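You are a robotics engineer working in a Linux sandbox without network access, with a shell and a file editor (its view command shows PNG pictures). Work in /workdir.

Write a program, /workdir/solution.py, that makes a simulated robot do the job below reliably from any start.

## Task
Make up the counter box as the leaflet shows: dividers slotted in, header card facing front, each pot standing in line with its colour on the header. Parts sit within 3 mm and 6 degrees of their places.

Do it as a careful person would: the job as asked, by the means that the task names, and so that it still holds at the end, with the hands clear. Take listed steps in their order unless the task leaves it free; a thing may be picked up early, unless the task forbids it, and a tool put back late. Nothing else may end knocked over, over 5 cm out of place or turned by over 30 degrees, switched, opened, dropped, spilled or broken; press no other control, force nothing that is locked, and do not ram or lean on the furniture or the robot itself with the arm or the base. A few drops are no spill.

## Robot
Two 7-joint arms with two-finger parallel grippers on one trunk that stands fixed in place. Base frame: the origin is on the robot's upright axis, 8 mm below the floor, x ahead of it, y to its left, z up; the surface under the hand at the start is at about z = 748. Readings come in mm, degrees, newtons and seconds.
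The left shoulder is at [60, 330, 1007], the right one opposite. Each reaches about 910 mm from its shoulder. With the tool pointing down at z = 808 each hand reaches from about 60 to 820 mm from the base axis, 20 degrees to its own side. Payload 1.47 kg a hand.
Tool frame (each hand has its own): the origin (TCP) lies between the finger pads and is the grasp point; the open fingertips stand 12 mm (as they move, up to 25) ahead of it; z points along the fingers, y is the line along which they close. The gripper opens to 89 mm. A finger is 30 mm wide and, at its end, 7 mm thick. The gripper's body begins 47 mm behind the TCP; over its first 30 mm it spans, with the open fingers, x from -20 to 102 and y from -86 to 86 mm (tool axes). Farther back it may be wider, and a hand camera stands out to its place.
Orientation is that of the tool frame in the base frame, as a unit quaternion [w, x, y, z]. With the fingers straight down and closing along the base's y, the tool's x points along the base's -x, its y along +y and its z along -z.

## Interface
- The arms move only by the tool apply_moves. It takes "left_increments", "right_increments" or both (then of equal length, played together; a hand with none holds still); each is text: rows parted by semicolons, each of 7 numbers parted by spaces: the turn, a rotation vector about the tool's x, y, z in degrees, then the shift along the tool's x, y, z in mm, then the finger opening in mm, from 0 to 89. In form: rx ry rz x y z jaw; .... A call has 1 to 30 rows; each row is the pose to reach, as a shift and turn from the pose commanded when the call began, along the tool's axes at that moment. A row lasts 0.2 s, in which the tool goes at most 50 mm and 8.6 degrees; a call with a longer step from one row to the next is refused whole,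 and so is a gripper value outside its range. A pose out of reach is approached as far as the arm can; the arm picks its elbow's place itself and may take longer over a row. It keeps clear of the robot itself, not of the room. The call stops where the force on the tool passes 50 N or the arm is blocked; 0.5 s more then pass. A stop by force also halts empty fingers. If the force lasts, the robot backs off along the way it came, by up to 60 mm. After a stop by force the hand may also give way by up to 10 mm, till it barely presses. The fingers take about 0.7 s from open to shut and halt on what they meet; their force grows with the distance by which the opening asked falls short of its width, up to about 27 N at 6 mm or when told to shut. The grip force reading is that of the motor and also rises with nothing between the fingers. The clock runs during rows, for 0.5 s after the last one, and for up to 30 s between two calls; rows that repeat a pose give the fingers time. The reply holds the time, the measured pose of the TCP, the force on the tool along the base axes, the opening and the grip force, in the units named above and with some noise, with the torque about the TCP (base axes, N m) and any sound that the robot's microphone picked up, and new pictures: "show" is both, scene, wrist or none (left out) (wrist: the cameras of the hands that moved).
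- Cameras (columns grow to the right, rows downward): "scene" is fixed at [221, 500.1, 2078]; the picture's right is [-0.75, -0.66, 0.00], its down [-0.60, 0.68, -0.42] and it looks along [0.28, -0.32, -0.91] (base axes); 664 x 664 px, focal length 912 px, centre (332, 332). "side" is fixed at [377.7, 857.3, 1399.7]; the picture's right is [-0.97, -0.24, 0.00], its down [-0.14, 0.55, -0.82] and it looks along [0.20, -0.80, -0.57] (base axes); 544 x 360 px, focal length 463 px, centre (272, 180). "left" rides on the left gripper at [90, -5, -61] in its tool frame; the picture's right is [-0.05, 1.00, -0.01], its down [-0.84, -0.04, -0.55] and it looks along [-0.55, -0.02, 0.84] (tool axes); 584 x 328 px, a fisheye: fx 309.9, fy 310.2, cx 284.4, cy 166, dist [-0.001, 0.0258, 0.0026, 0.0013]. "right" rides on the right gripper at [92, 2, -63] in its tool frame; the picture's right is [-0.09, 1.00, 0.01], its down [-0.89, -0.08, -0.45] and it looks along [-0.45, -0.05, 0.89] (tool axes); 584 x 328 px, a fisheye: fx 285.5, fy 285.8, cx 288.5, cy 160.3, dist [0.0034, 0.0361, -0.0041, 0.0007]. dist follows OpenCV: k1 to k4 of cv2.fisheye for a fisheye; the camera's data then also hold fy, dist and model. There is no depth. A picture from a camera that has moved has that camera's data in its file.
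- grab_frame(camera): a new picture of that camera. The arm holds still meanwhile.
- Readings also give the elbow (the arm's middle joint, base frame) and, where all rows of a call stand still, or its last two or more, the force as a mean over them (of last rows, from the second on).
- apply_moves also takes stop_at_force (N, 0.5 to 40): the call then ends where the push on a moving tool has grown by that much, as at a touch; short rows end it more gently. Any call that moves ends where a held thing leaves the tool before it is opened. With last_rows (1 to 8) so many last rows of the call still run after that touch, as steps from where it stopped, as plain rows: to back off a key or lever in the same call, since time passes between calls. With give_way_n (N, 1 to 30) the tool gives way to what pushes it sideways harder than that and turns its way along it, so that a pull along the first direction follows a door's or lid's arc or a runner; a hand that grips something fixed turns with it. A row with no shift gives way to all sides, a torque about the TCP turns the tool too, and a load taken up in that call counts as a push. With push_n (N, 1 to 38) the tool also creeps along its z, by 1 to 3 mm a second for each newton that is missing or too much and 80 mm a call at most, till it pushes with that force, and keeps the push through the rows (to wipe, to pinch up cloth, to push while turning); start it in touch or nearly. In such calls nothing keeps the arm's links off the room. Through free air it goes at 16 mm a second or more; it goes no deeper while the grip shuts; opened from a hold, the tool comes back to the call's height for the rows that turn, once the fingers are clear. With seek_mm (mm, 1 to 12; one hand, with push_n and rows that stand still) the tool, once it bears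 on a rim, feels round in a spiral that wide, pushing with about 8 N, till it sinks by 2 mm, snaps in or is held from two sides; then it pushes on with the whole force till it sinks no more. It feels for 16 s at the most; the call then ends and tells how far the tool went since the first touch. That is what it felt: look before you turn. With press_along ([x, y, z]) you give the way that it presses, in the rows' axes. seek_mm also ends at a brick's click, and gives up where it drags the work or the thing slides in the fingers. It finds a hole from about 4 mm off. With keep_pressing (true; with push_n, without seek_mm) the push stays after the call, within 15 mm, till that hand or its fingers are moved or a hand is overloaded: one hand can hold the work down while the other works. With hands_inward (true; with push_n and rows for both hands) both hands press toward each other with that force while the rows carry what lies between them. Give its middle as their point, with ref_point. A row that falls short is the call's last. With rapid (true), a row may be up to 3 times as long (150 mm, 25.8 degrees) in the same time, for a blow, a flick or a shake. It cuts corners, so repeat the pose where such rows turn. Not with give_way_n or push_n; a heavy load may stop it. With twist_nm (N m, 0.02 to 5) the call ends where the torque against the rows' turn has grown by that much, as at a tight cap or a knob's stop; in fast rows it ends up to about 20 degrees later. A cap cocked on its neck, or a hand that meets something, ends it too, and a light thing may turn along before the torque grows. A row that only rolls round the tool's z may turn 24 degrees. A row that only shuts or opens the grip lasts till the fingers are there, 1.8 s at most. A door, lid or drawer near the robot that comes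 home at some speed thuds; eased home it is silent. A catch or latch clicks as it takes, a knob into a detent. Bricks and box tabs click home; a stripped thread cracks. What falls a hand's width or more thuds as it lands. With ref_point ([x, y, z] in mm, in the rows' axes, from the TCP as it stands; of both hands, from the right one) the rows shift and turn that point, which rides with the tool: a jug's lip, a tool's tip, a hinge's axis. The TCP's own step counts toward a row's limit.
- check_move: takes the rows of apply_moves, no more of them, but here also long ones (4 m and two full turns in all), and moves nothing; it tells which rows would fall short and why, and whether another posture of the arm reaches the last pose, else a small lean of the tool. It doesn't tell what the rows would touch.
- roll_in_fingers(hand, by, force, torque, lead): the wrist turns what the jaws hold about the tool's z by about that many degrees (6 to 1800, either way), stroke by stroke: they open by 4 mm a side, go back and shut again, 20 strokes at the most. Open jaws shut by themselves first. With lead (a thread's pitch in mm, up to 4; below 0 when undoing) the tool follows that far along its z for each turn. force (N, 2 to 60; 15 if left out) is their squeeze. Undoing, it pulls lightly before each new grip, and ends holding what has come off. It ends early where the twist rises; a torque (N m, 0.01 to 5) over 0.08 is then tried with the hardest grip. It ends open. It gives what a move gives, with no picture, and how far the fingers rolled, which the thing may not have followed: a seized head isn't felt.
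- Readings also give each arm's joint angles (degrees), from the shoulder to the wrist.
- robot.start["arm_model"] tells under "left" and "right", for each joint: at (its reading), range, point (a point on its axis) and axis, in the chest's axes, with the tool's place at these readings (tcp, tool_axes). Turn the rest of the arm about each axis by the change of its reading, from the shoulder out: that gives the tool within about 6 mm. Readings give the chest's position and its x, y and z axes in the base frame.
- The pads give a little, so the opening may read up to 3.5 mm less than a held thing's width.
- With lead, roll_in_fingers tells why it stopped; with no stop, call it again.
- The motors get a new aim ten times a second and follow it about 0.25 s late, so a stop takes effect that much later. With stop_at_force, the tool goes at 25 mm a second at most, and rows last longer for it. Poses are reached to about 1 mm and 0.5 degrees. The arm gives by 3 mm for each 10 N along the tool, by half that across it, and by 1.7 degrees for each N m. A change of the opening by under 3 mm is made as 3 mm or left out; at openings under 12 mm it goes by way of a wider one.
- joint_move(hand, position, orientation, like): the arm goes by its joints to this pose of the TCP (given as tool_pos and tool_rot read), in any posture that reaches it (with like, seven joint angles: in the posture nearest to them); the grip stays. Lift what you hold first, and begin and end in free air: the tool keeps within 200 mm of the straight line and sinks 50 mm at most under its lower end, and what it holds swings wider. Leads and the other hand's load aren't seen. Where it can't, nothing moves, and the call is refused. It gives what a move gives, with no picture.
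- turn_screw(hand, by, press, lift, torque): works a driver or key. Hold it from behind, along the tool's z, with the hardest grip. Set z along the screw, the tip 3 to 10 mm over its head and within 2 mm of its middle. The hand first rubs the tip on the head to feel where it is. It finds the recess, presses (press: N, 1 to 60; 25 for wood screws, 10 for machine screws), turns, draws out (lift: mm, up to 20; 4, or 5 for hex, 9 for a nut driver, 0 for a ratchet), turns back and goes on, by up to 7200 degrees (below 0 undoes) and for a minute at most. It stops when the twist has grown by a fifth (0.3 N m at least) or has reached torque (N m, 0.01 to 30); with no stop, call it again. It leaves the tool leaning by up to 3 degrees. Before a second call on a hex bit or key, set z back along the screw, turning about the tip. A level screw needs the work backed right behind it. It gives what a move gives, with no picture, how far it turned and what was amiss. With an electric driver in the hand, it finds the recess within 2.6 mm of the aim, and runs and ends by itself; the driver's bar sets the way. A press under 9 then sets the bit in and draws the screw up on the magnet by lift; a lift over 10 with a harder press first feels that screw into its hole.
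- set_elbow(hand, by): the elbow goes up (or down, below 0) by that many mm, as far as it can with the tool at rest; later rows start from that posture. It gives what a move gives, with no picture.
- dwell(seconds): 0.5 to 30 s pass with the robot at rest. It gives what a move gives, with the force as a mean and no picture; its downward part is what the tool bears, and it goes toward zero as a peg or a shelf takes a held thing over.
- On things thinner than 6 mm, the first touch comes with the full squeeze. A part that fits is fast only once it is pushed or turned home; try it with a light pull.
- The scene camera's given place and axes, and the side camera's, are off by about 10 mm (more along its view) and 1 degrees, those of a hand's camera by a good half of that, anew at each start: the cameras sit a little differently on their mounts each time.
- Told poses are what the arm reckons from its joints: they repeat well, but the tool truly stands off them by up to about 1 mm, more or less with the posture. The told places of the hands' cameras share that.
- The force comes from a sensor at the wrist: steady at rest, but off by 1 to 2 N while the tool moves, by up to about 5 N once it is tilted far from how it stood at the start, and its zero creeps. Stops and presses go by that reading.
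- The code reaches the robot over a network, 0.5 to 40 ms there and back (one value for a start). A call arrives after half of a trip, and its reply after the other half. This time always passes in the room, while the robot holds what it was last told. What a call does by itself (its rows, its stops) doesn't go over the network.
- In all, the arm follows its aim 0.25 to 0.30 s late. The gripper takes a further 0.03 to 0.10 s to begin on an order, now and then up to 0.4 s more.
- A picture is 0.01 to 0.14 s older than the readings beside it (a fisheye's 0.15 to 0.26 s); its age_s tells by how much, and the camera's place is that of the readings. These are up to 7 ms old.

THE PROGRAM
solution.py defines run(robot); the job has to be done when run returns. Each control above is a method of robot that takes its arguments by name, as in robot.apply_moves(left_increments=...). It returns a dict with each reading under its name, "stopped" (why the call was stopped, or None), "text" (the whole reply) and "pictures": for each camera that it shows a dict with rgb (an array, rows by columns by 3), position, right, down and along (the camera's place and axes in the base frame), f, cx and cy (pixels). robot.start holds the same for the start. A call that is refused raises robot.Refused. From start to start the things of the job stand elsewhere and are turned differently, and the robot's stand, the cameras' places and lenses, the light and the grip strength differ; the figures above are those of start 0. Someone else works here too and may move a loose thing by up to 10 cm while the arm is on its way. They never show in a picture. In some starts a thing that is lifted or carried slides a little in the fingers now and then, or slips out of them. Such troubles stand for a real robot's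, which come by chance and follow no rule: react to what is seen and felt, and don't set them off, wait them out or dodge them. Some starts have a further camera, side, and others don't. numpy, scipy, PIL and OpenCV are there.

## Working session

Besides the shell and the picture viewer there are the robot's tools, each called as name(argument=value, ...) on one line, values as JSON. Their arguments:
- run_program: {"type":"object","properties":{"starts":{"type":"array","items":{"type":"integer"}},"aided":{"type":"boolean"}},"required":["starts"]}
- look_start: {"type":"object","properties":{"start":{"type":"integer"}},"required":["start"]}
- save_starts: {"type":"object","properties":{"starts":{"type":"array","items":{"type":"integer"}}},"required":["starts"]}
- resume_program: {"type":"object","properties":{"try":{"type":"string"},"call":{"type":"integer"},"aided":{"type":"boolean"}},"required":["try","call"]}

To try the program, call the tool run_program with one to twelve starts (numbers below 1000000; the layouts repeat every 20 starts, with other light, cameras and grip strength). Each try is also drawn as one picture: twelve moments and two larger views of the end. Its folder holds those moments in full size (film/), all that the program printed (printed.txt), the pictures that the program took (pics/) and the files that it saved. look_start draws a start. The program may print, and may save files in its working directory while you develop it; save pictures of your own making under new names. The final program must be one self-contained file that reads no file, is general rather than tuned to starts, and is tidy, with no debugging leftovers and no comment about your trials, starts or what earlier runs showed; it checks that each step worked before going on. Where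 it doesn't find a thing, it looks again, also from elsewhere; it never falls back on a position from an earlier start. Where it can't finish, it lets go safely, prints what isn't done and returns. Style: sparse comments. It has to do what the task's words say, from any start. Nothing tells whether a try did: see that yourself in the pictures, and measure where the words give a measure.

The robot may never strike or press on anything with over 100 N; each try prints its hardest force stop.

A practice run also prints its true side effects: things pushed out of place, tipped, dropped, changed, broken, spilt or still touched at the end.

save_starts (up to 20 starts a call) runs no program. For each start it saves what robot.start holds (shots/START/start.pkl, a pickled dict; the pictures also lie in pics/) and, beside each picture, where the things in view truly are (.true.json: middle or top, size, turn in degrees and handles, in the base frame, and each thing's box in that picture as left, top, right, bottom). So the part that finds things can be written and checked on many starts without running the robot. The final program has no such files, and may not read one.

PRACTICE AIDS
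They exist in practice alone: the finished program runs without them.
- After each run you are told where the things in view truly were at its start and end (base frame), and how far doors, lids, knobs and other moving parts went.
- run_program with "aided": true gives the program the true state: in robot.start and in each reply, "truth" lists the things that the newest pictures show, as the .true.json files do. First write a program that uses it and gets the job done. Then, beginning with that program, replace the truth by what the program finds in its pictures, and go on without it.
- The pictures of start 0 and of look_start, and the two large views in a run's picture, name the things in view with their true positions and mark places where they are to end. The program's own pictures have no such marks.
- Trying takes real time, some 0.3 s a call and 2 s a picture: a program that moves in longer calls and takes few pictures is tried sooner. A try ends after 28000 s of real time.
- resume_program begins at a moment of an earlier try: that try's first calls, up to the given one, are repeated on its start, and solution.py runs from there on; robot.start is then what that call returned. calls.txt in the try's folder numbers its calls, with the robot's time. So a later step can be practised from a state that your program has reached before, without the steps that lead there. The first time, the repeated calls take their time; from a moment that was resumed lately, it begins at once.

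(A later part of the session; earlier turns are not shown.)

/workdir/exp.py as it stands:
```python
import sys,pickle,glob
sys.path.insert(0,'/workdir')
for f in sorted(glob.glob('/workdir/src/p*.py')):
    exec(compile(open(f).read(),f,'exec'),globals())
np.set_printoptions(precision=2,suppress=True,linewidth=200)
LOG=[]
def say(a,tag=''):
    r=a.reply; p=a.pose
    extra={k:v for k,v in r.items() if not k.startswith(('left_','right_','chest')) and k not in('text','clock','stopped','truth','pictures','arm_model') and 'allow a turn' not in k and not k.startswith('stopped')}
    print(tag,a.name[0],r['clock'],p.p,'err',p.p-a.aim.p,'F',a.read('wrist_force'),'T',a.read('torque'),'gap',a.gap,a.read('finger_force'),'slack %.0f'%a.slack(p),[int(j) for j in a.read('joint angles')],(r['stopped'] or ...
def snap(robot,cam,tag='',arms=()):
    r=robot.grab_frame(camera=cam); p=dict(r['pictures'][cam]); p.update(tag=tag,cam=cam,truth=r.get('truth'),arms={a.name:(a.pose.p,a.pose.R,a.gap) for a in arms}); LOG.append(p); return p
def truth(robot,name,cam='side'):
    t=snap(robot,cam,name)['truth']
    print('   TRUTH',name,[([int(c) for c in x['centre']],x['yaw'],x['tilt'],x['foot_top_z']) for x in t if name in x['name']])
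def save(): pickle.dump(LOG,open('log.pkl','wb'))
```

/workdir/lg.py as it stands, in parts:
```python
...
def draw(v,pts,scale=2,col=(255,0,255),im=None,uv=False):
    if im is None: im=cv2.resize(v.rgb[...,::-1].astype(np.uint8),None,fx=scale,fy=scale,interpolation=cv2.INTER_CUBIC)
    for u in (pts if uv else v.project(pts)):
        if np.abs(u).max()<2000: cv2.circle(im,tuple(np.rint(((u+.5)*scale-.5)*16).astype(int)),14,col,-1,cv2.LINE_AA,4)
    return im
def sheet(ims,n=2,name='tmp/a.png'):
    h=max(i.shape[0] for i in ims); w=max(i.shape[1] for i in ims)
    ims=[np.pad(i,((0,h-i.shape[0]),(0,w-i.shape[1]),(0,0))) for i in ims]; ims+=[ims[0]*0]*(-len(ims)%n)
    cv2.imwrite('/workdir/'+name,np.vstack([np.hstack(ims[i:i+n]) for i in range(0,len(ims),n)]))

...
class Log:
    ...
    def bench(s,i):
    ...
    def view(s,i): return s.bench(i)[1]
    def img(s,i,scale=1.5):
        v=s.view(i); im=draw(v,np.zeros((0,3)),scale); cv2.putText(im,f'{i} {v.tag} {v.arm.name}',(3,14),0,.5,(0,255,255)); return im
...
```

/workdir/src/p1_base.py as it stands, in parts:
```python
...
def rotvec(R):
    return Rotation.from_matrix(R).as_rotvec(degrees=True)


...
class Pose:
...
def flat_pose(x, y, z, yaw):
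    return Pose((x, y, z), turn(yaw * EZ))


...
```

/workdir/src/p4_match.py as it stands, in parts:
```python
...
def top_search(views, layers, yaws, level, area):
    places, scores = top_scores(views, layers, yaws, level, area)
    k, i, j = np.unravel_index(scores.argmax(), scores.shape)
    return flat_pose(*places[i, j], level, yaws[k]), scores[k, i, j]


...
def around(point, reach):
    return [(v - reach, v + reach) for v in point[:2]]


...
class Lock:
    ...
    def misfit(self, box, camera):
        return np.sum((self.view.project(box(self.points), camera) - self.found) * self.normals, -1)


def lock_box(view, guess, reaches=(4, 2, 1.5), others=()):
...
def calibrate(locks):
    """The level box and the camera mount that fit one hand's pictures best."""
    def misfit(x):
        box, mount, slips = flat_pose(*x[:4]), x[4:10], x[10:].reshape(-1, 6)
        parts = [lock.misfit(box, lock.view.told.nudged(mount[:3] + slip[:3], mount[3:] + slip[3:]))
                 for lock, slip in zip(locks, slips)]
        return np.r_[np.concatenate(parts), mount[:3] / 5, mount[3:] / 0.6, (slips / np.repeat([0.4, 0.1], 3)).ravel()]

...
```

View /workdir/tmp/a.png

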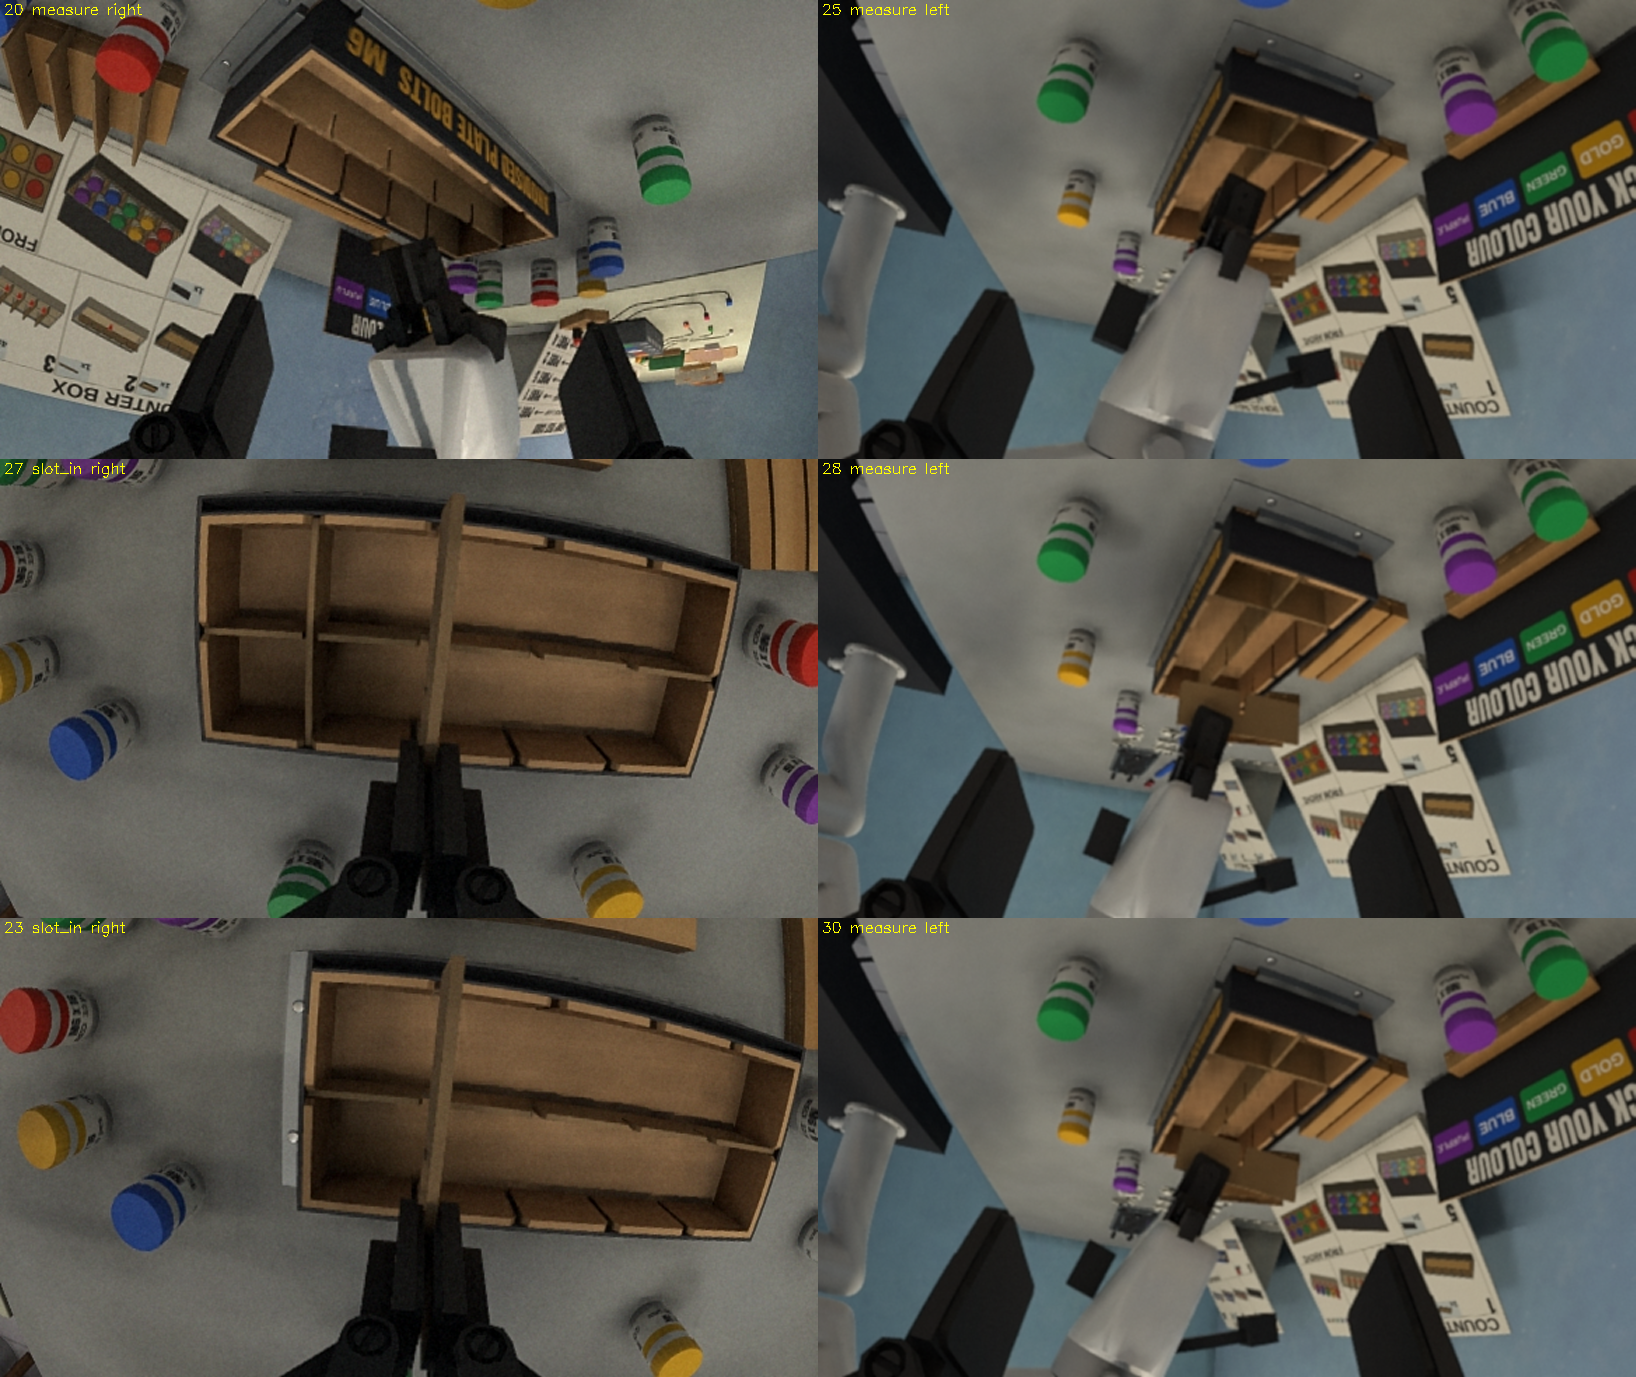

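```bash
cd /workdir && head -22 runs/015_start4/out.txt | cut -c1-150; cat st.py; python - <<'E'
from lg import *
L=Log('015_start4')
ims=[]
for i in range(5):
    b,v=L.bench(i); 
    box=Pose(*L.L[14]['box'])
    v.arm.mount=np.zeros(6)
    im=draw(v,box(LINER[:,0]),1.4)
    ims.append(im)
sheet(ims)
E
```

```text
   pic 0 calibrate l call 7 t 11.3 [25, 16, 15, 107, -27, 29, 38]
   pic 1 calibrate l call 10 t 15.6 [1, 30, 28, 101, 28, 31, -74]
   pic 2 calibrate l call 14 t 20.3 [38, 44, -1, 65, -1, 61, 15]
   pic 3 calibrate l call 18 t 24.9 [73, 46, -30, 74, -17, 60, 92]
   pic 4 calibrate l call 22 t 30.8 [63, 23, -10, 130, 49, -28, -21]
calibrated left 5 [ 614.12 -100.94  779.11] -1.45 [ 6.27  1.13 -2.93 -1.26  0.61 -1.87]
   pic 5 overview l call 26 t 35.9 [37, 15, -15, 113, -48, 9, 60]
   pic 6 overview l call 29 t 38.8 [17, 0, -8, 127, -11, 16, 15]
   pic 7 overview l call 32 t 41.1 [23, -21, 0, 139, -11, 36, 23]
   pic 8 calibrate r call 37 t 49.5 [43, -2, -24, 137, -40, 6, 43]
   pic 9 calibrate r call 40 t 52.6 [80, 25, -42, 111, -37, 49, 107]
   pic 10 calibrate r call 44 t 57.0 [7, 18, 17, 110, -13, 35, 18]
   pic 11 calibrate r call 48 t 62.0 [-39, 17, 50, 123, 51, 32, -103]
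   pic 12 calibrate r call 52 t 66.8 [64, 16, -33, 157, 16, -48, 6]
calibrated right 5 [ 615.35 -100.55  784.93] -3.44 [ 3.95 -5.04 -2.09  0.17  0.36 -0.08]
   pic 13 overview r call 56 t 70.3 [48, 8, -40, 136, 5, -17, 2]
   pic 14 overview r call 59 t 74.3 [-56, -5, 47, 132, 47, 8, -47]
   pic 15 overview r call 62 t 77.3 [-2, -35, 0, 154, 2, 26, -4]
      rack header card 0.68 0.5
      rack short divider 0.85 0.45
      rack long divider 0.9 0.45
      match red 4 [(3338, 0.61), (3301, 0.72)] [ 631. -316.  766.] 0
from exp import *
import json
def load(s):
    d=pickle.load(open(f'/workdir/shots/{s}/start.pkl','rb')); T={}
    for f in glob.glob(f'/workdir/shots/{s}/pics/*.true.json'):
        for t in json.load(open(f))['things']: T[(t['name'],tuple(t['centre']))]=t
    return d,list(T.values())
if __name__=='__main__':
    S={}
    for s in range(20):
        d,T=load(s)
        for cam,p in d['pictures'].items():
            v=View(p)
            def add(k,X):
                uv=v.project(np.array([X],float))
                if v.inside(uv)[0]:
                    S.setdefault(k,[]).append([v.sample(i,uv,cv2.INTER_NEAREST)[0] for i in (v.hue,v.sat,v.value)])
            for t in T:
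                c=np.array(t['centre'])
                if cam in('left','right'):
                  if 'pot' in t['name']: add(t['name'],c+[0,0,29])
                  if 'long' in t['name']:
                    e=turn(t['yaw']*EZ)
                    add('long',c+e@[110,0,5]); add('rack',c+e@[0,12,-7]); add('floor',c+[-120,0,-19]); add('table',c+[-280,0,-25])
                  if 'head' in t['name']:
                    e=turn(t['yaw']*EZ); add('black',c+e@[0,0,-25])
                    for k in range(5): add(f'patch{k}',c+e@[53*(k-2),0,20])
    for k,v in S.items():
        v=np.array(v); v[:,0]=(v[:,0]+30)%360-30
        print(k,len(v),*[np.percentile(v[:,i],[5,20,50,80,95]).round(2) for i in range(3)])
```

View /workdir/tmp/a.png

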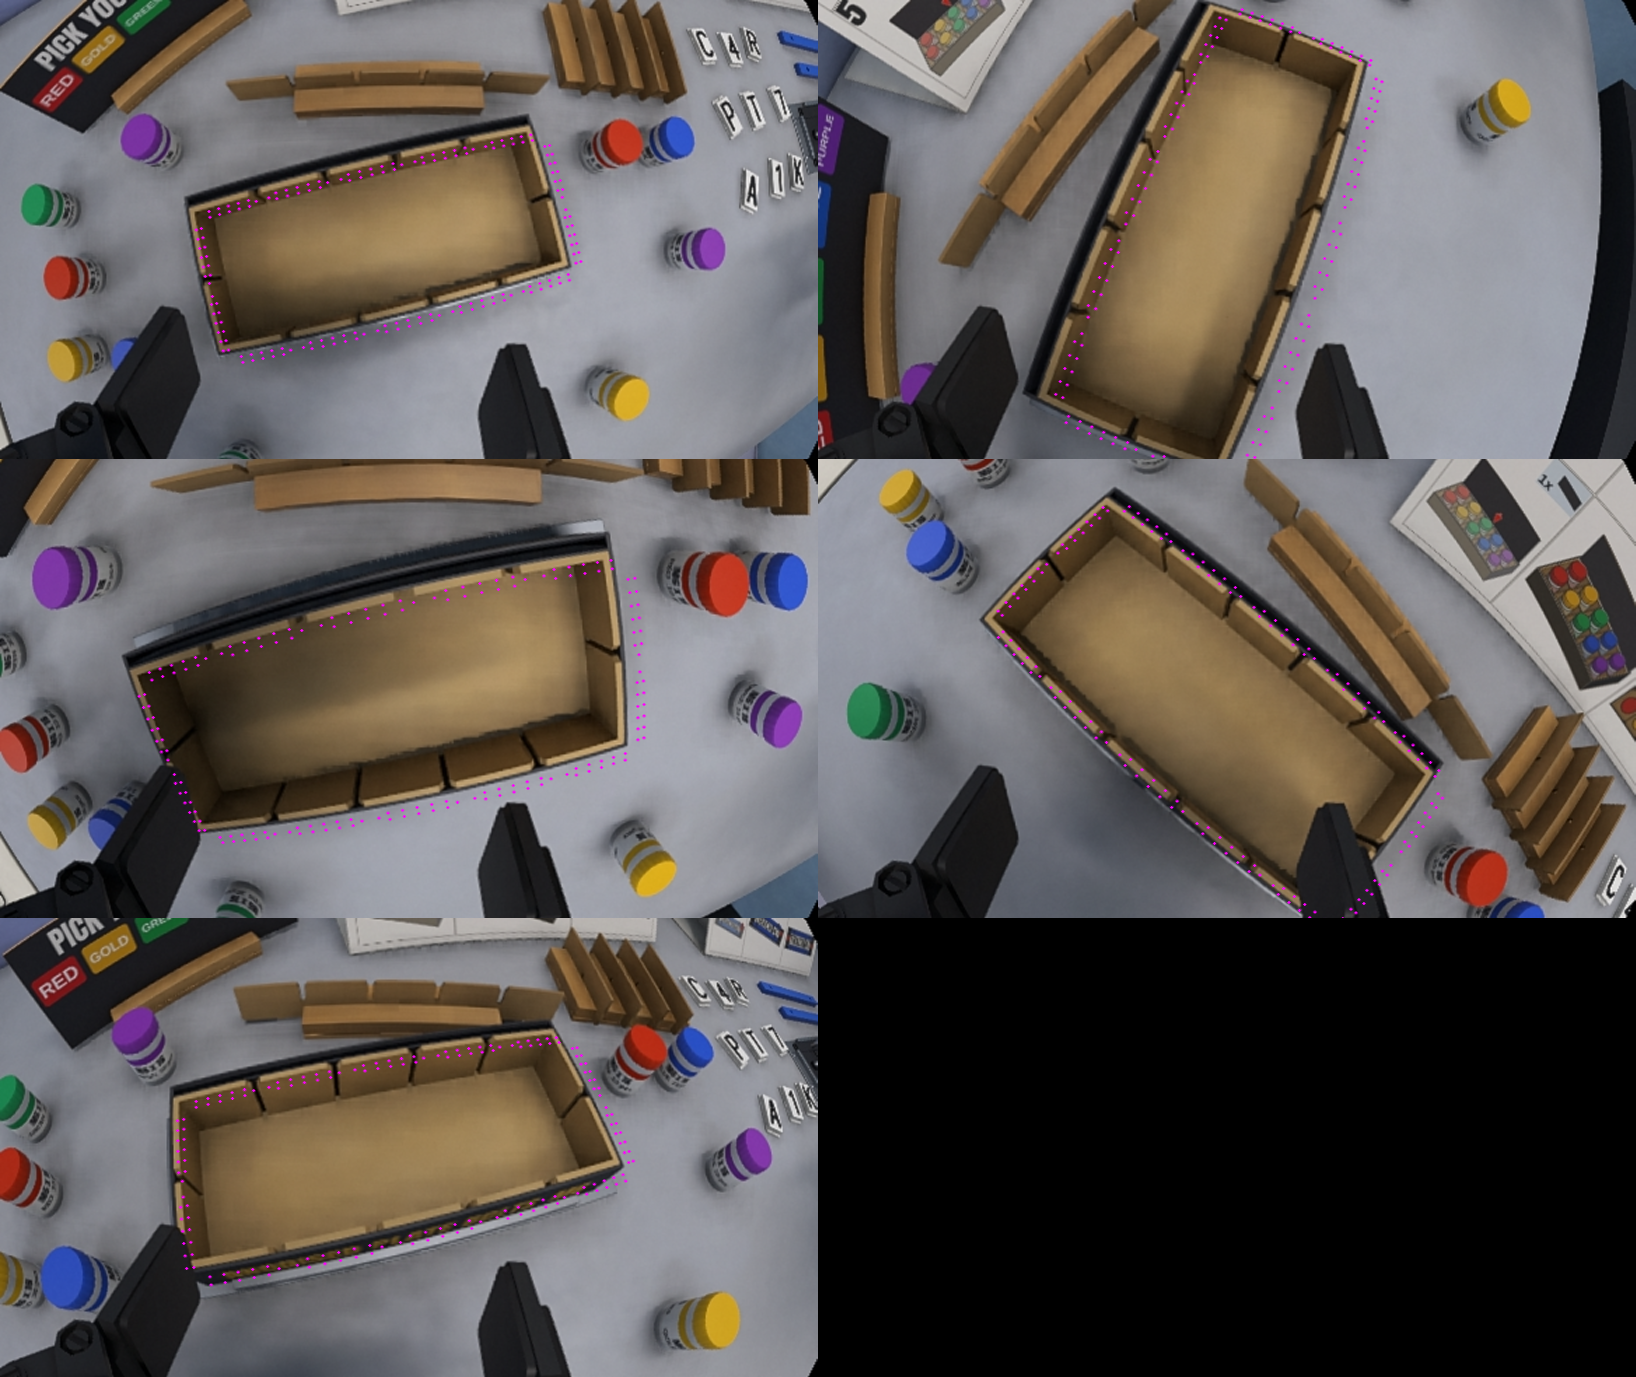

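```bash
cd /workdir && cat > t17.py <<'E'
from lg import *
import os
def cal(L,ids,guess,show=False):
    b=L.bench(ids[0])[0]; V=[L.view(i) for i in ids]; arm=V[0].arm
    for v in V: v.arm=arm
    arm.mount=np.zeros(6); locks=[]; ims=[]
    for v in V:
        if not locks: guess,_=top_search([v],BOX_LAYERS,guess.yaw+np.arange(-10,11),guess.p[2],around(guess.p,60))
        l=lock_box(v,guess,(14,7,3,2,1.5))
        if l and len(l.points)>60:
            locks.append(l); guess=flat_pose(*l.box.p,l.box.yaw)
            if show: print(len(l.points),l.box.p,rotvec(l.box.R),np.std(l.misfit(l.box,v.camera)).round(2)); ims.append(draw(v,l.box(l.points),1.4))
    if show: sheet(ims)
    box,m=calibrate(locks); arm.mount=m
    print([len(l.points) for l in locks],box.p,round(box.yaw,2),m,[round(float(np.sqrt(np.mean(l.misfit(box,l.view.camera)**2))),2) for l in locks])
if __name__=='__main__':
  L=Log('015_start4'); cal(L,range(5),flat_pose(615,-100,793,-3),True)
  for d in sorted(glob.glob('runs/01[2-5]*/log.pkl')):
    L=Log(d.split('/')[1]); print(d)
    for cam in('left','right'):
        ids=[i for i in range(len(L)) if L.L[i]['tag']=='calibrate' and L.L[i]['cam']==cam]; B=Pose(*L.L[ids[-1]+1]['box'])
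        cal(L,ids,flat_pose(*B.p[:2],793,B.yaw))
E
python t17.py
```

```text
135 [625.3  -93.94 775.77] [-0.01 -0.24 -3.32] 0.18
161 [ 627.27 -104.35  775.54] [-0.14 -0.51 -3.23] 0.2
129 [619.99 -92.61 774.67] [ 0.01 -0.65 -3.45] 0.17
124 [616.16 -90.07 775.7 ] [ 0.08  0.18 -3.36] 0.19
74 [620.56 -97.99 781.15] [ 0.55 -9.03 -2.68] 0.29
[135, 161, 129, 124, 74] [ 614.21 -100.95  779.58] -1.74 [ 6.49  1.48 -3.37 -1.17  0.55 -1.58] [0.39, 2.98, 1.71, 2.0, 3.31]
runs/013_start1/log.pkl
[139, 148, 128, 113, 125] [625.31   3.75 787.7 ] -1.82 [-0.07  3.44  5.89  0.45  0.05  0.01] [0.44, 0.33, 0.47, 0.34, 0.35]
[120, 120, 117, 118, 122] [624.2    3.46 787.62] -1.85 [-1.1  -0.19 -8.    0.38  0.27 -0.09] [0.22, 0.22, 0.24, 0.24, 0.22]
runs/013_start2/log.pkl
[138, 146, 133, 131, 134] [644.35   9.81 796.5 ] -0.79 [-1.78  3.59  8.83 -0.18 -0.28  0.21] [0.21, 0.21, 0.32, 0.31, 0.2]
[124, 118, 123, 117, 124] [644.31  10.04 795.73] -0.6 [-3.93  0.09  4.39 -0.01 -0.22  0.3 ] [0.38, 0.41, 0.23, 0.28, 0.33]
runs/013_start3/log.pkl
[129, 141, 123, 119, 128] [637.65  -7.44 794.5 ] -4.14 [ 2.17  0.72  6.12 -0.48 -0.07 -0.02] [0.25, 0.28, 0.3, 0.42, 0.29]
[132, 137, 132, 101, 136] [637.4   -6.92 793.88] -4.14 [ 7.21 -3.68  3.51 -0.23  0.72  0.35] [0.52, 0.31, 0.32, 0.31, 0.29]
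runs/013_start4/log.pkl
[138, 160, 128, 122, 95] [ 616.14 -102.1   785.38] -0.21 [ 5.06  1.9  -9.72 -0.63  0.99 -2.9 ] [0.47, 1.66, 0.78, 0.99, 2.43]
[126, 117, 120, 127, 124] [ 615.35 -100.74  785.24] -3.48 [ 4.25 -4.9  -2.41  0.14  0.33 -0.04] [0.37, 0.33, 0.28, 0.32, 0.39]
runs/014_start10/log.pkl
[135, 105, 125, 125, 131] [ 614.13 -137.24  796.67] -9.36 [-1.91 -1.89  6.   -0.25 -0.22 -0.27] [0.29, 0.22, 0.31, 0.28, 0.34]
[137, 123, 130, 131, 127] [ 613.7  -137.66  796.58] -9.11 [-3.06 -2.29 -0.99 -0.18 -0.13  0.61] [0.27, 0.31, 0.31, 0.25, 0.28]
runs/014_start11/log.pkl
[136, 137, 131, 130, 133] [632.33 -18.4  785.75] -4.9 [-3.21  6.01  6.96  0.19 -0.02  0.27] [0.28, 0.38, 0.4, 0.39, 0.37]
[140, 123, 130, 134, 130] [631.41 -18.66 785.22] -4.96 [-0.58 -7.63  0.34  0.06  0.2   0.07] [0.28, 0.3, 0.24, 0.24, 0.42]
runs/014_start13/log.pkl
[123, 135, 124, 122, 129] [ 623.79 -129.18  789.11] -7.79 [-1.04  1.45 -7.09 -0.19  0.72  0.2 ] [0.18, 0.24, 0.24, 0.25, 0.27]
[133, 113, 125, 127, 119] [ 623.9  -130.14  789.29] -7.84 [-7.31  2.14 -2.79 -0.23 -0.26  0.08] [0.88, 0.29, 0.47, 0.54, 0.35]
runs/014_start14/log.pkl
[125, 115, 118, 122, 130] [ 627.52 -205.11  795.43] -11.64 [ 2.37  2.07  5.48 -0.2   0.08  0.05] [0.31, 0.57, 0.34, 0.26, 0.47]
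[124, 117, 124, 100, 126] [ 626.84 -203.74  795.16] -11.27 [ 1.2  -4.56  4.87  0.   -0.85 -0.12] [0.5, 0.47, 0.53, 0.96, 0.82]
runs/014_start5/log.pkl
[139, 135, 126, 118, 127] [584.86  24.38 796.5 ] 3.79 [-0.01 -0.22  3.31 -0.49 -0.46  0.11] [0.21, 0.25, 0.36, 0.19, 0.33]
[130, 118, 121, 143, 126] [584.77  24.46 795.78] 3.83 [ 1.77 -0.19 -0.49 -0.06 -0.   -0.  ] [0.37, 0.24, 0.28, 0.27, 0.25]
runs/014_start6/log.pkl
[128, 133, 125, 125, 128] [ 592.88 -160.59  793.42] -5.01 [ 3.82  4.52  9.01 -0.31  0.18  0.13] [0.19, 0.26, 0.46, 0.27, 0.23]
[127, 124, 125, 113, 135] [ 592.35 -162.04  792.26] -5.0 [ 1.89 -2.37 -6.95 -0.31  0.17 -0.1 ] [0.24, 0.38, 0.34, 0.28, 0.47]
runs/014_start7/log.pkl
[116, 152, 112, 123, 126] [607.44   2.12 790.51] 5.04 [  1.84   0.71 -18.64  -0.5    0.26  -0.17] [0.22, 0.26, 0.27, 0.28, 0.31]
[134, 122, 127, 143, 135] [607.32   2.21 790.61] 5.25 [ 2.43 -2.82 -5.26  0.37  0.19 -0.18] [0.22, 0.26, 0.29, 0.27, 0.26]
runs/014_start8/log.pkl
[131, 144, 125, 125, 129] [616.34 -28.77 795.23] -5.4 [ 2.75 11.34  1.54 -0.6   0.13  0.21] [0.25, 0.26, 0.26, 0.26, 0.25]
[131, 122, 123, 149, 125] [616.14 -29.24 796.12] -5.5 [-3.56 -1.3  -4.42 -0.47 -0.16 -0.24] [0.26, 0.31, 0.23, 0.25, 0.25]
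runs/015_start1/log.pkl
[135, 145, 126, 115, 127] [625.14   4.1  788.79] -1.85 [-0.26  2.72  4.74  0.35  0.07  0.03] [0.32, 0.33, 0.35, 0.37, 0.35]
[123, 119, 118, 118, 122] [623.96   3.84 787.3 ] -1.91 [-1.67  0.05 -7.73  0.36  0.29 -0.04] [0.34, 0.19, 0.3, 0.37, 0.33]
runs/015_start12/log.pkl
[123, 147, 124, 120, 122] [593.7  -13.82 795.89] 1.86 [ 3.38 -0.2   3.71  0.2  -0.19 -0.5 ] [0.38, 0.3, 0.23, 0.32, 0.45]
[124, 120, 115, 146, 121] [593.5  -13.27 795.02] 1.96 [-2.28 -1.49 -7.75  0.09 -0.08 -0.11] [0.28, 0.27, 0.27, 0.37, 0.26]
runs/015_start15/log.pkl
[134, 135, 130, 123, 136] [624.7  -22.57 793.11] -3.46 [ 6.74  3.97 -5.74 -0.37  0.03  0.18] [0.23, 0.27, 0.47, 0.34, 0.3]
[129, 115, 124, 145, 121] [623.94 -22.72 792.85] -3.6 [-0.92  4.91  3.02 -0.03 -0.15 -0.4 ] [0.35, 0.35, 0.27, 0.33, 0.43]
runs/015_start16/log.pkl
[121, 132, 112, 116, 123] [ 621.17 -104.38  790.95] -6.62 [ 4.2   3.54  2.16 -0.31  0.37 -0.26] [0.3, 0.31, 0.25, 0.27, 0.29]
[136, 138, 132, 128, 134] [ 619.97 -104.45  790.63] -6.22 [ 5.53 -4.13  5.25 -0.63  0.29 -0.21] [0.28, 0.26, 0.24, 0.21, 0.24]
runs/015_start17/log.pkl
[134, 112, 133, 117, 139] [642.04   0.74 788.74] -3.54 [ 6.84 -3.56  1.19  0.23  0.14  0.11] [0.4, 0.39, 0.31, 0.29, 0.45]
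[134, 127, 128, 128, 135] [641.42   0.97 787.69] -3.32 [ 3.92  0.62 -6.21 -0.2  -0.19 -0.41] [0.34, 0.56, 0.48, 0.47, 0.64]
runs/015_start18/log.pkl
[139, 134, 140, 140, 141] [629.35 -27.21 793.48] -5.18 [-1.82 -2.25  1.74 -0.    0.56  0.19] [0.2, 0.3, 0.29, 0.2, 0.2]
[123, 118, 120, 141, 120] [628.57 -28.27 794.42] -5.09 [ 1.89  1.04  8.85  0.3  -0.2  -0.1 ] [0.41, 0.21, 0.37, 0.25, 0.63]
runs/015_start2/log.pkl
[137, 144, 137, 134, 133] [644.28   9.83 796.18] -0.77 [-2.11  3.65  9.02 -0.18 -0.23  0.19] [0.2, 0.26, 0.32, 0.19, 0.32]
[123, 113, 122, 115, 123] [644.4   10.16 796.08] -0.67 [-4.18  0.27  4.13  0.05 -0.19  0.37] [0.33, 0.58, 0.37, 0.3, 0.37]
runs/015_start4/log.pkl
[135, 161, 129, 124, 74] [ 614.2  -100.96  779.59] -1.74 [ 6.47  1.51 -3.4  -1.16  0.56 -1.58] [0.39, 2.99, 1.7, 2.0, 3.3]
[128, 117, 122, 127, 125] [ 615.37 -100.52  784.87] -3.43 [ 4.02 -5.11 -2.05  0.15  0.34 -0.07] [0.33, 0.33, 0.32, 0.3, 0.43]
runs/015_start9/log.pkl
[133, 141, 127, 124, 129] [621.19 -34.1  796.1 ] 3.32 [ 0.05  2.79 -6.   -0.08  0.33  0.08] [0.34, 0.28, 0.26, 0.34, 0.28]
[129, 122, 125, 122, 135] [621.14 -33.63 796.64] 3.22 [ 2.79 -4.84 -0.24 -0.05  0.08 -0.34] [0.25, 0.28, 0.4, 0.36, 0.26]
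```

```bash
cd /workdir && for f in runs/0*/out.txt; do grep -B4 -A3 "left the tool" $f | grep -v "lock\|match\|listcomp\|overview" | cut -c1-150 | sed "s#^#${f:5:12} #"; done | head -70; grep -c "slipped" runs/0*/out.txt | grep -v ":0"
```

```text
013_start1/o       placed [-0.4   1.71 -0.  ]
013_start1/o   pot left gold pot 2.3 0.17 -2
013_start1/o    pic 66 take l call 339 t 433.3 [1, 16, 1, 121, 0, 32, 0]
013_start1/o       hover [ 0.06  0.15 -0.  ]
013_start1/o    ## call 343 apply_moves 438.8 stopped in row 7 (left hand): the held thing left the tool; the commanded pose is now the measured one {}
013_start1/o Traceback (most recent call last):
013_start1/o   File "/workdir/devrun.py", line 60, in dev
013_start1/o     try: main(Spy(robot)); end='END ok'
013_start1/o --
013_start1/o     bench.travel(arm, cell.shifted((POT_HEIGHT + 10) * EZ) @ arm.hold.inv())
013_start1/o     ~~~~~~~~~~~~^^^^^^^^^^^^^^^^^^^^^^^^^^^^^^^^^^^^^^^^^^^^^^^^^^^^^^^^^^^^
013_start1/o   File "/workdir/src/p6_bench.py", line 71, in travel
013_start1/o     raise Trouble(f"the {arm.name} arm was stopped on its way: {stopped}")
013_start1/o exp.Trouble: the left arm was stopped on its way: stopped in row 7 (left hand): the held thing left the tool; the commanded pose is now the measured o
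013_start1/o END Trouble('the left arm was stopped on its way: stopped in row 7 (left hand): the held thing left the tool; the commanded pose is now the measured o
013_start2/o       placed [0.36 1.29 0.  ]
013_start2/o   pot right red pot 2.1 0.34 -1
013_start2/o    pic 60 take r call 295 t 378.9 [23, 22, -10, 114, -4, 24, 19]
013_start2/o       hover [ 0.51 -0.96 -0.  ]
013_start2/o    ## call 299 apply_moves 384.4 stopped in row 4 (right hand): the held thing left the tool; the commanded pose is now the measured one {}
013_start2/o Traceback (most recent call last):
013_start2/o   File "/workdir/devrun.py", line 60, in dev
013_start2/o     try: main(Spy(robot)); end='END ok'
013_start2/o --
013_start2/o     bench.travel(arm, cell.shifted((POT_HEIGHT + 10) * EZ) @ arm.hold.inv())
013_start2/o     ~~~~~~~~~~~~^^^^^^^^^^^^^^^^^^^^^^^^^^^^^^^^^^^^^^^^^^^^^^^^^^^^^^^^^^^^
013_start2/o   File "/workdir/src/p6_bench.py", line 71, in travel
013_start2/o     raise Trouble(f"the {arm.name} arm was stopped on its way: {stopped}")
013_start2/o exp.Trouble: the right arm was stopped on its way: stopped in row 4 (right hand): the held thing left the tool; the commanded pose is now the measured
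013_start2/o END Trouble('the right arm was stopped on its way: stopped in row 4 (right hand): the held thing left the tool; the commanded pose is now the measured
013_start3/o       placed [ 0.3  -0.02  0.  ]
013_start3/o   pot left purple pot 3.9 0.42 -4
013_start3/o    pic 75 take l call 371 t 471.9 [15, 34, -6, 98, 2, 22, 4]
013_start3/o       hover [ 1.01 -0.18 -0.  ]
013_start3/o    ## call 375 apply_moves 478.5 stopped in row 13 (left hand): the held thing left the tool; the commanded pose is now the measured one {}
013_start3/o Traceback (most recent call last):
013_start3/o   File "/workdir/devrun.py", line 60, in dev
013_start3/o     try: main(Spy(robot)); end='END ok'
013_start3/o --
013_start3/o     bench.travel(arm, cell.shifted((POT_HEIGHT + 10) * EZ) @ arm.hold.inv())
013_start3/o     ~~~~~~~~~~~~^^^^^^^^^^^^^^^^^^^^^^^^^^^^^^^^^^^^^^^^^^^^^^^^^^^^^^^^^^^^
013_start3/o   File "/workdir/src/p6_bench.py", line 71, in travel
013_start3/o     raise Trouble(f"the {arm.name} arm was stopped on its way: {stopped}")
013_start3/o exp.Trouble: the left arm was stopped on its way: stopped in row 13 (left hand): the held thing left the tool; the commanded pose is now the measured 
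013_start3/o END Trouble('the left arm was stopped on its way: stopped in row 13 (left hand): the held thing left the tool; the commanded pose is now the measured 
014_start10/    plan short divider right 1.4 off -23.0 lean 15.0 tip 0 0 [165, 169, 169, 167]
014_start10/    plan short divider right 1.4 off -23.0 lean 15.0 tip 0 0 [165, 169, 169, 167]
014_start10/    pic 28 take r call 123 t 170.9 [0, 26, -5, 106, 7, 32, -12]
014_start10/       hover 0.47 [-0.87  0.25  0.  ] 0.1
014_start10/    ## call 127 apply_moves 176.3 stopped in row 5 (right hand): the held thing left the tool; the commanded pose is now the measured one {}
014_start10/ TROUBLE the short divider slipped out of the fingers [ 703.38 -377.51  778.64]
014_start13/       placed None
014_start13/   pot right green pot 1.2 0.17 7
014_start13/    pic 49 take r call 236 t 307.8 [31, 44, 14, 76, -19, 53, 44]
014_start13/       hover [ 0.79  0.96 -0.  ]
014_start13/    ## call 240 apply_moves 312.6 stopped in row 5 (right hand): the held thing left the tool; the commanded pose is now the measured one {}
014_start13/ TROUBLE the green pot slipped out of the fingers [616.07   5.96 813.08]
014_start13/    TRUE new green bolt pot [664.  75. 759.] yaw -100.0 tilt 89 [731.0, 786.0] in box [ 12. 209. -30.]
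015_start2/o   pot left red pot [-26.5 106. ]
015_start2/o    pic 134 take l call 610 t 824.5 [35, 51, 13, 70, -40, 37, 54]
015_start2/o       hover [ 0.61 -0.09  0.  ]
015_start2/o    ## call 614 apply_moves 829.9 stopped in row 5 (left hand): the held thing left the tool; the commanded pose is now the measured one {}
015_start2/o TROUBLE the red pot slipped out of the fingers
015_start2/o    pic 135 views_round l call 618 t 835.4 [-24, 23, 32, 111, 58, 46, -114]
015_start2/o    TRUE new red bolt pot [ 621. -269.  766.] yaw -17.0 tilt 89 [738.0, 793.0] in box [ -20. -279.  -30.]
015_start2/o --
015_start2/o    plan header card right 11.5 off -100.0 lean 40.0 tip 18 36 [27, 11, 11, 15]
015_start2/o    pic 177 take r call 807 t 1113.0 [22, 61, 6, 55, -17, 11, -36]
015_start2/o       hover 0.48 [ 0.76 -1.63  0.  ] 0.6
015_start2/o    drawn r t 1121.1 F [0.7, 0.4, 0.1] gap 2.9 slack 12 [16, 66, 22, 44, -9, 29, -43] 
runs/014_start10/out.txt:1
runs/014_start13/out.txt:1
runs/015_start16/out.txt:2
runs/015_start2/out.txt:6
runs/015_start9/out.txt:2
```

```bash
cd /workdir && grep -A22 "plan header" runs/015_start2/out.txt | grep -v "lock\|match\|listcomp\|overview" | tail -18| cut -c1-170; sed -n 800,822p runs/015_start2/calls.txt | cut -c1-120; cat > t18.py <<'E'
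from lg import *
import re
ims=[]
for run in ('015_start12','015_start15','015_start17','015_start18'):
    L=Log(run)
    for l in open(f'runs/{run}/out.txt'):
        if l.startswith('DROPPED'):
            i=int(l.split()[3]); ims+=[L.img(i,.9),L.img(i+1,.9),L.img(i+5,.9)]
sheet(ims[:15],3); sheet(ims[15:],3,'tmp/b.png')
E
python t18.py
```

```text
      rack header card 0.93 0.55
   plan header card right 11.5 off -100.0 lean 40.0 tip 18 36 [27, 11, 11, 15]
   pic 177 take r call 807 t 1113.0 [22, 61, 6, 55, -17, 11, -36]
      hover 0.48 [ 0.76 -1.63  0.  ] 0.6
   drawn r t 1121.1 F [0.7, 0.4, 0.1] gap 2.9 slack 12 [16, 66, 22, 44, -9, 29, -43] 
   ## call 815 apply_moves 1127.4 stopped in row 6 (right hand): the held thing left the tool; the commanded pose is now the measured one {}
TROUBLE the header card slipped out of the fingers
   pic 178 views_round r call 820 t 1137.1 [76, 52, -30, 68, -37, 75, 109]
   TRUE new header card [791.  99. 777.] yaw -108.0 tilt 75 [749.0, 804.0] in box [146.  90. -19.]
   pic 179 views_round r call 824 t 1141.1 [15, 15, 18, 110, -29, 26, 37]
   pic 180 views_round r call 827 t 1146.1 [-23, 22, 34, 114, 69, 47, -121]
   pic 184 views_round l call 842 t 1165.4 [-22, 23, 30, 111, 59, 47, -114]
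   pic 185 views_round l call 846 t 1170.7 [8, 12, 22, 111, -19, 32, 26]
   pic 186 views_round l call 849 t 1174.3 [73, 41, -24, 81, -40, 72, 113]
Traceback (most recent call last):
  File "/workdir/devrun.py", line 60, in dev
    try: main(Spy(robot)); end='END ok'
         ~~~~^^^^^^^^^^^^
800 1100.6 s apply_moves
801 1104.5 s joint_move
802 1105.6 s apply_moves
803 1108.2 s joint_move
804 1109.8 s apply_moves
805 1109.8 s grab_frame
806 1113.0 s apply_moves
807 1113.0 s grab_frame
808 1114.0 s apply_moves
809 1115.7 s apply_moves
810 1118.1 s apply_moves
811 1119.4 s apply_moves
812 1121.1 s apply_moves
813 1124.2 s joint_move
814 1125.3 s apply_moves
815 1127.4 s apply_moves
816 1130.5 s joint_move
817 1131.7 s apply_moves
818 1136.0 s joint_move
819 1137.1 s apply_moves
820 1137.1 s grab_frame
821 1137.9 s apply_moves
822 1140.0 s joint_move
```

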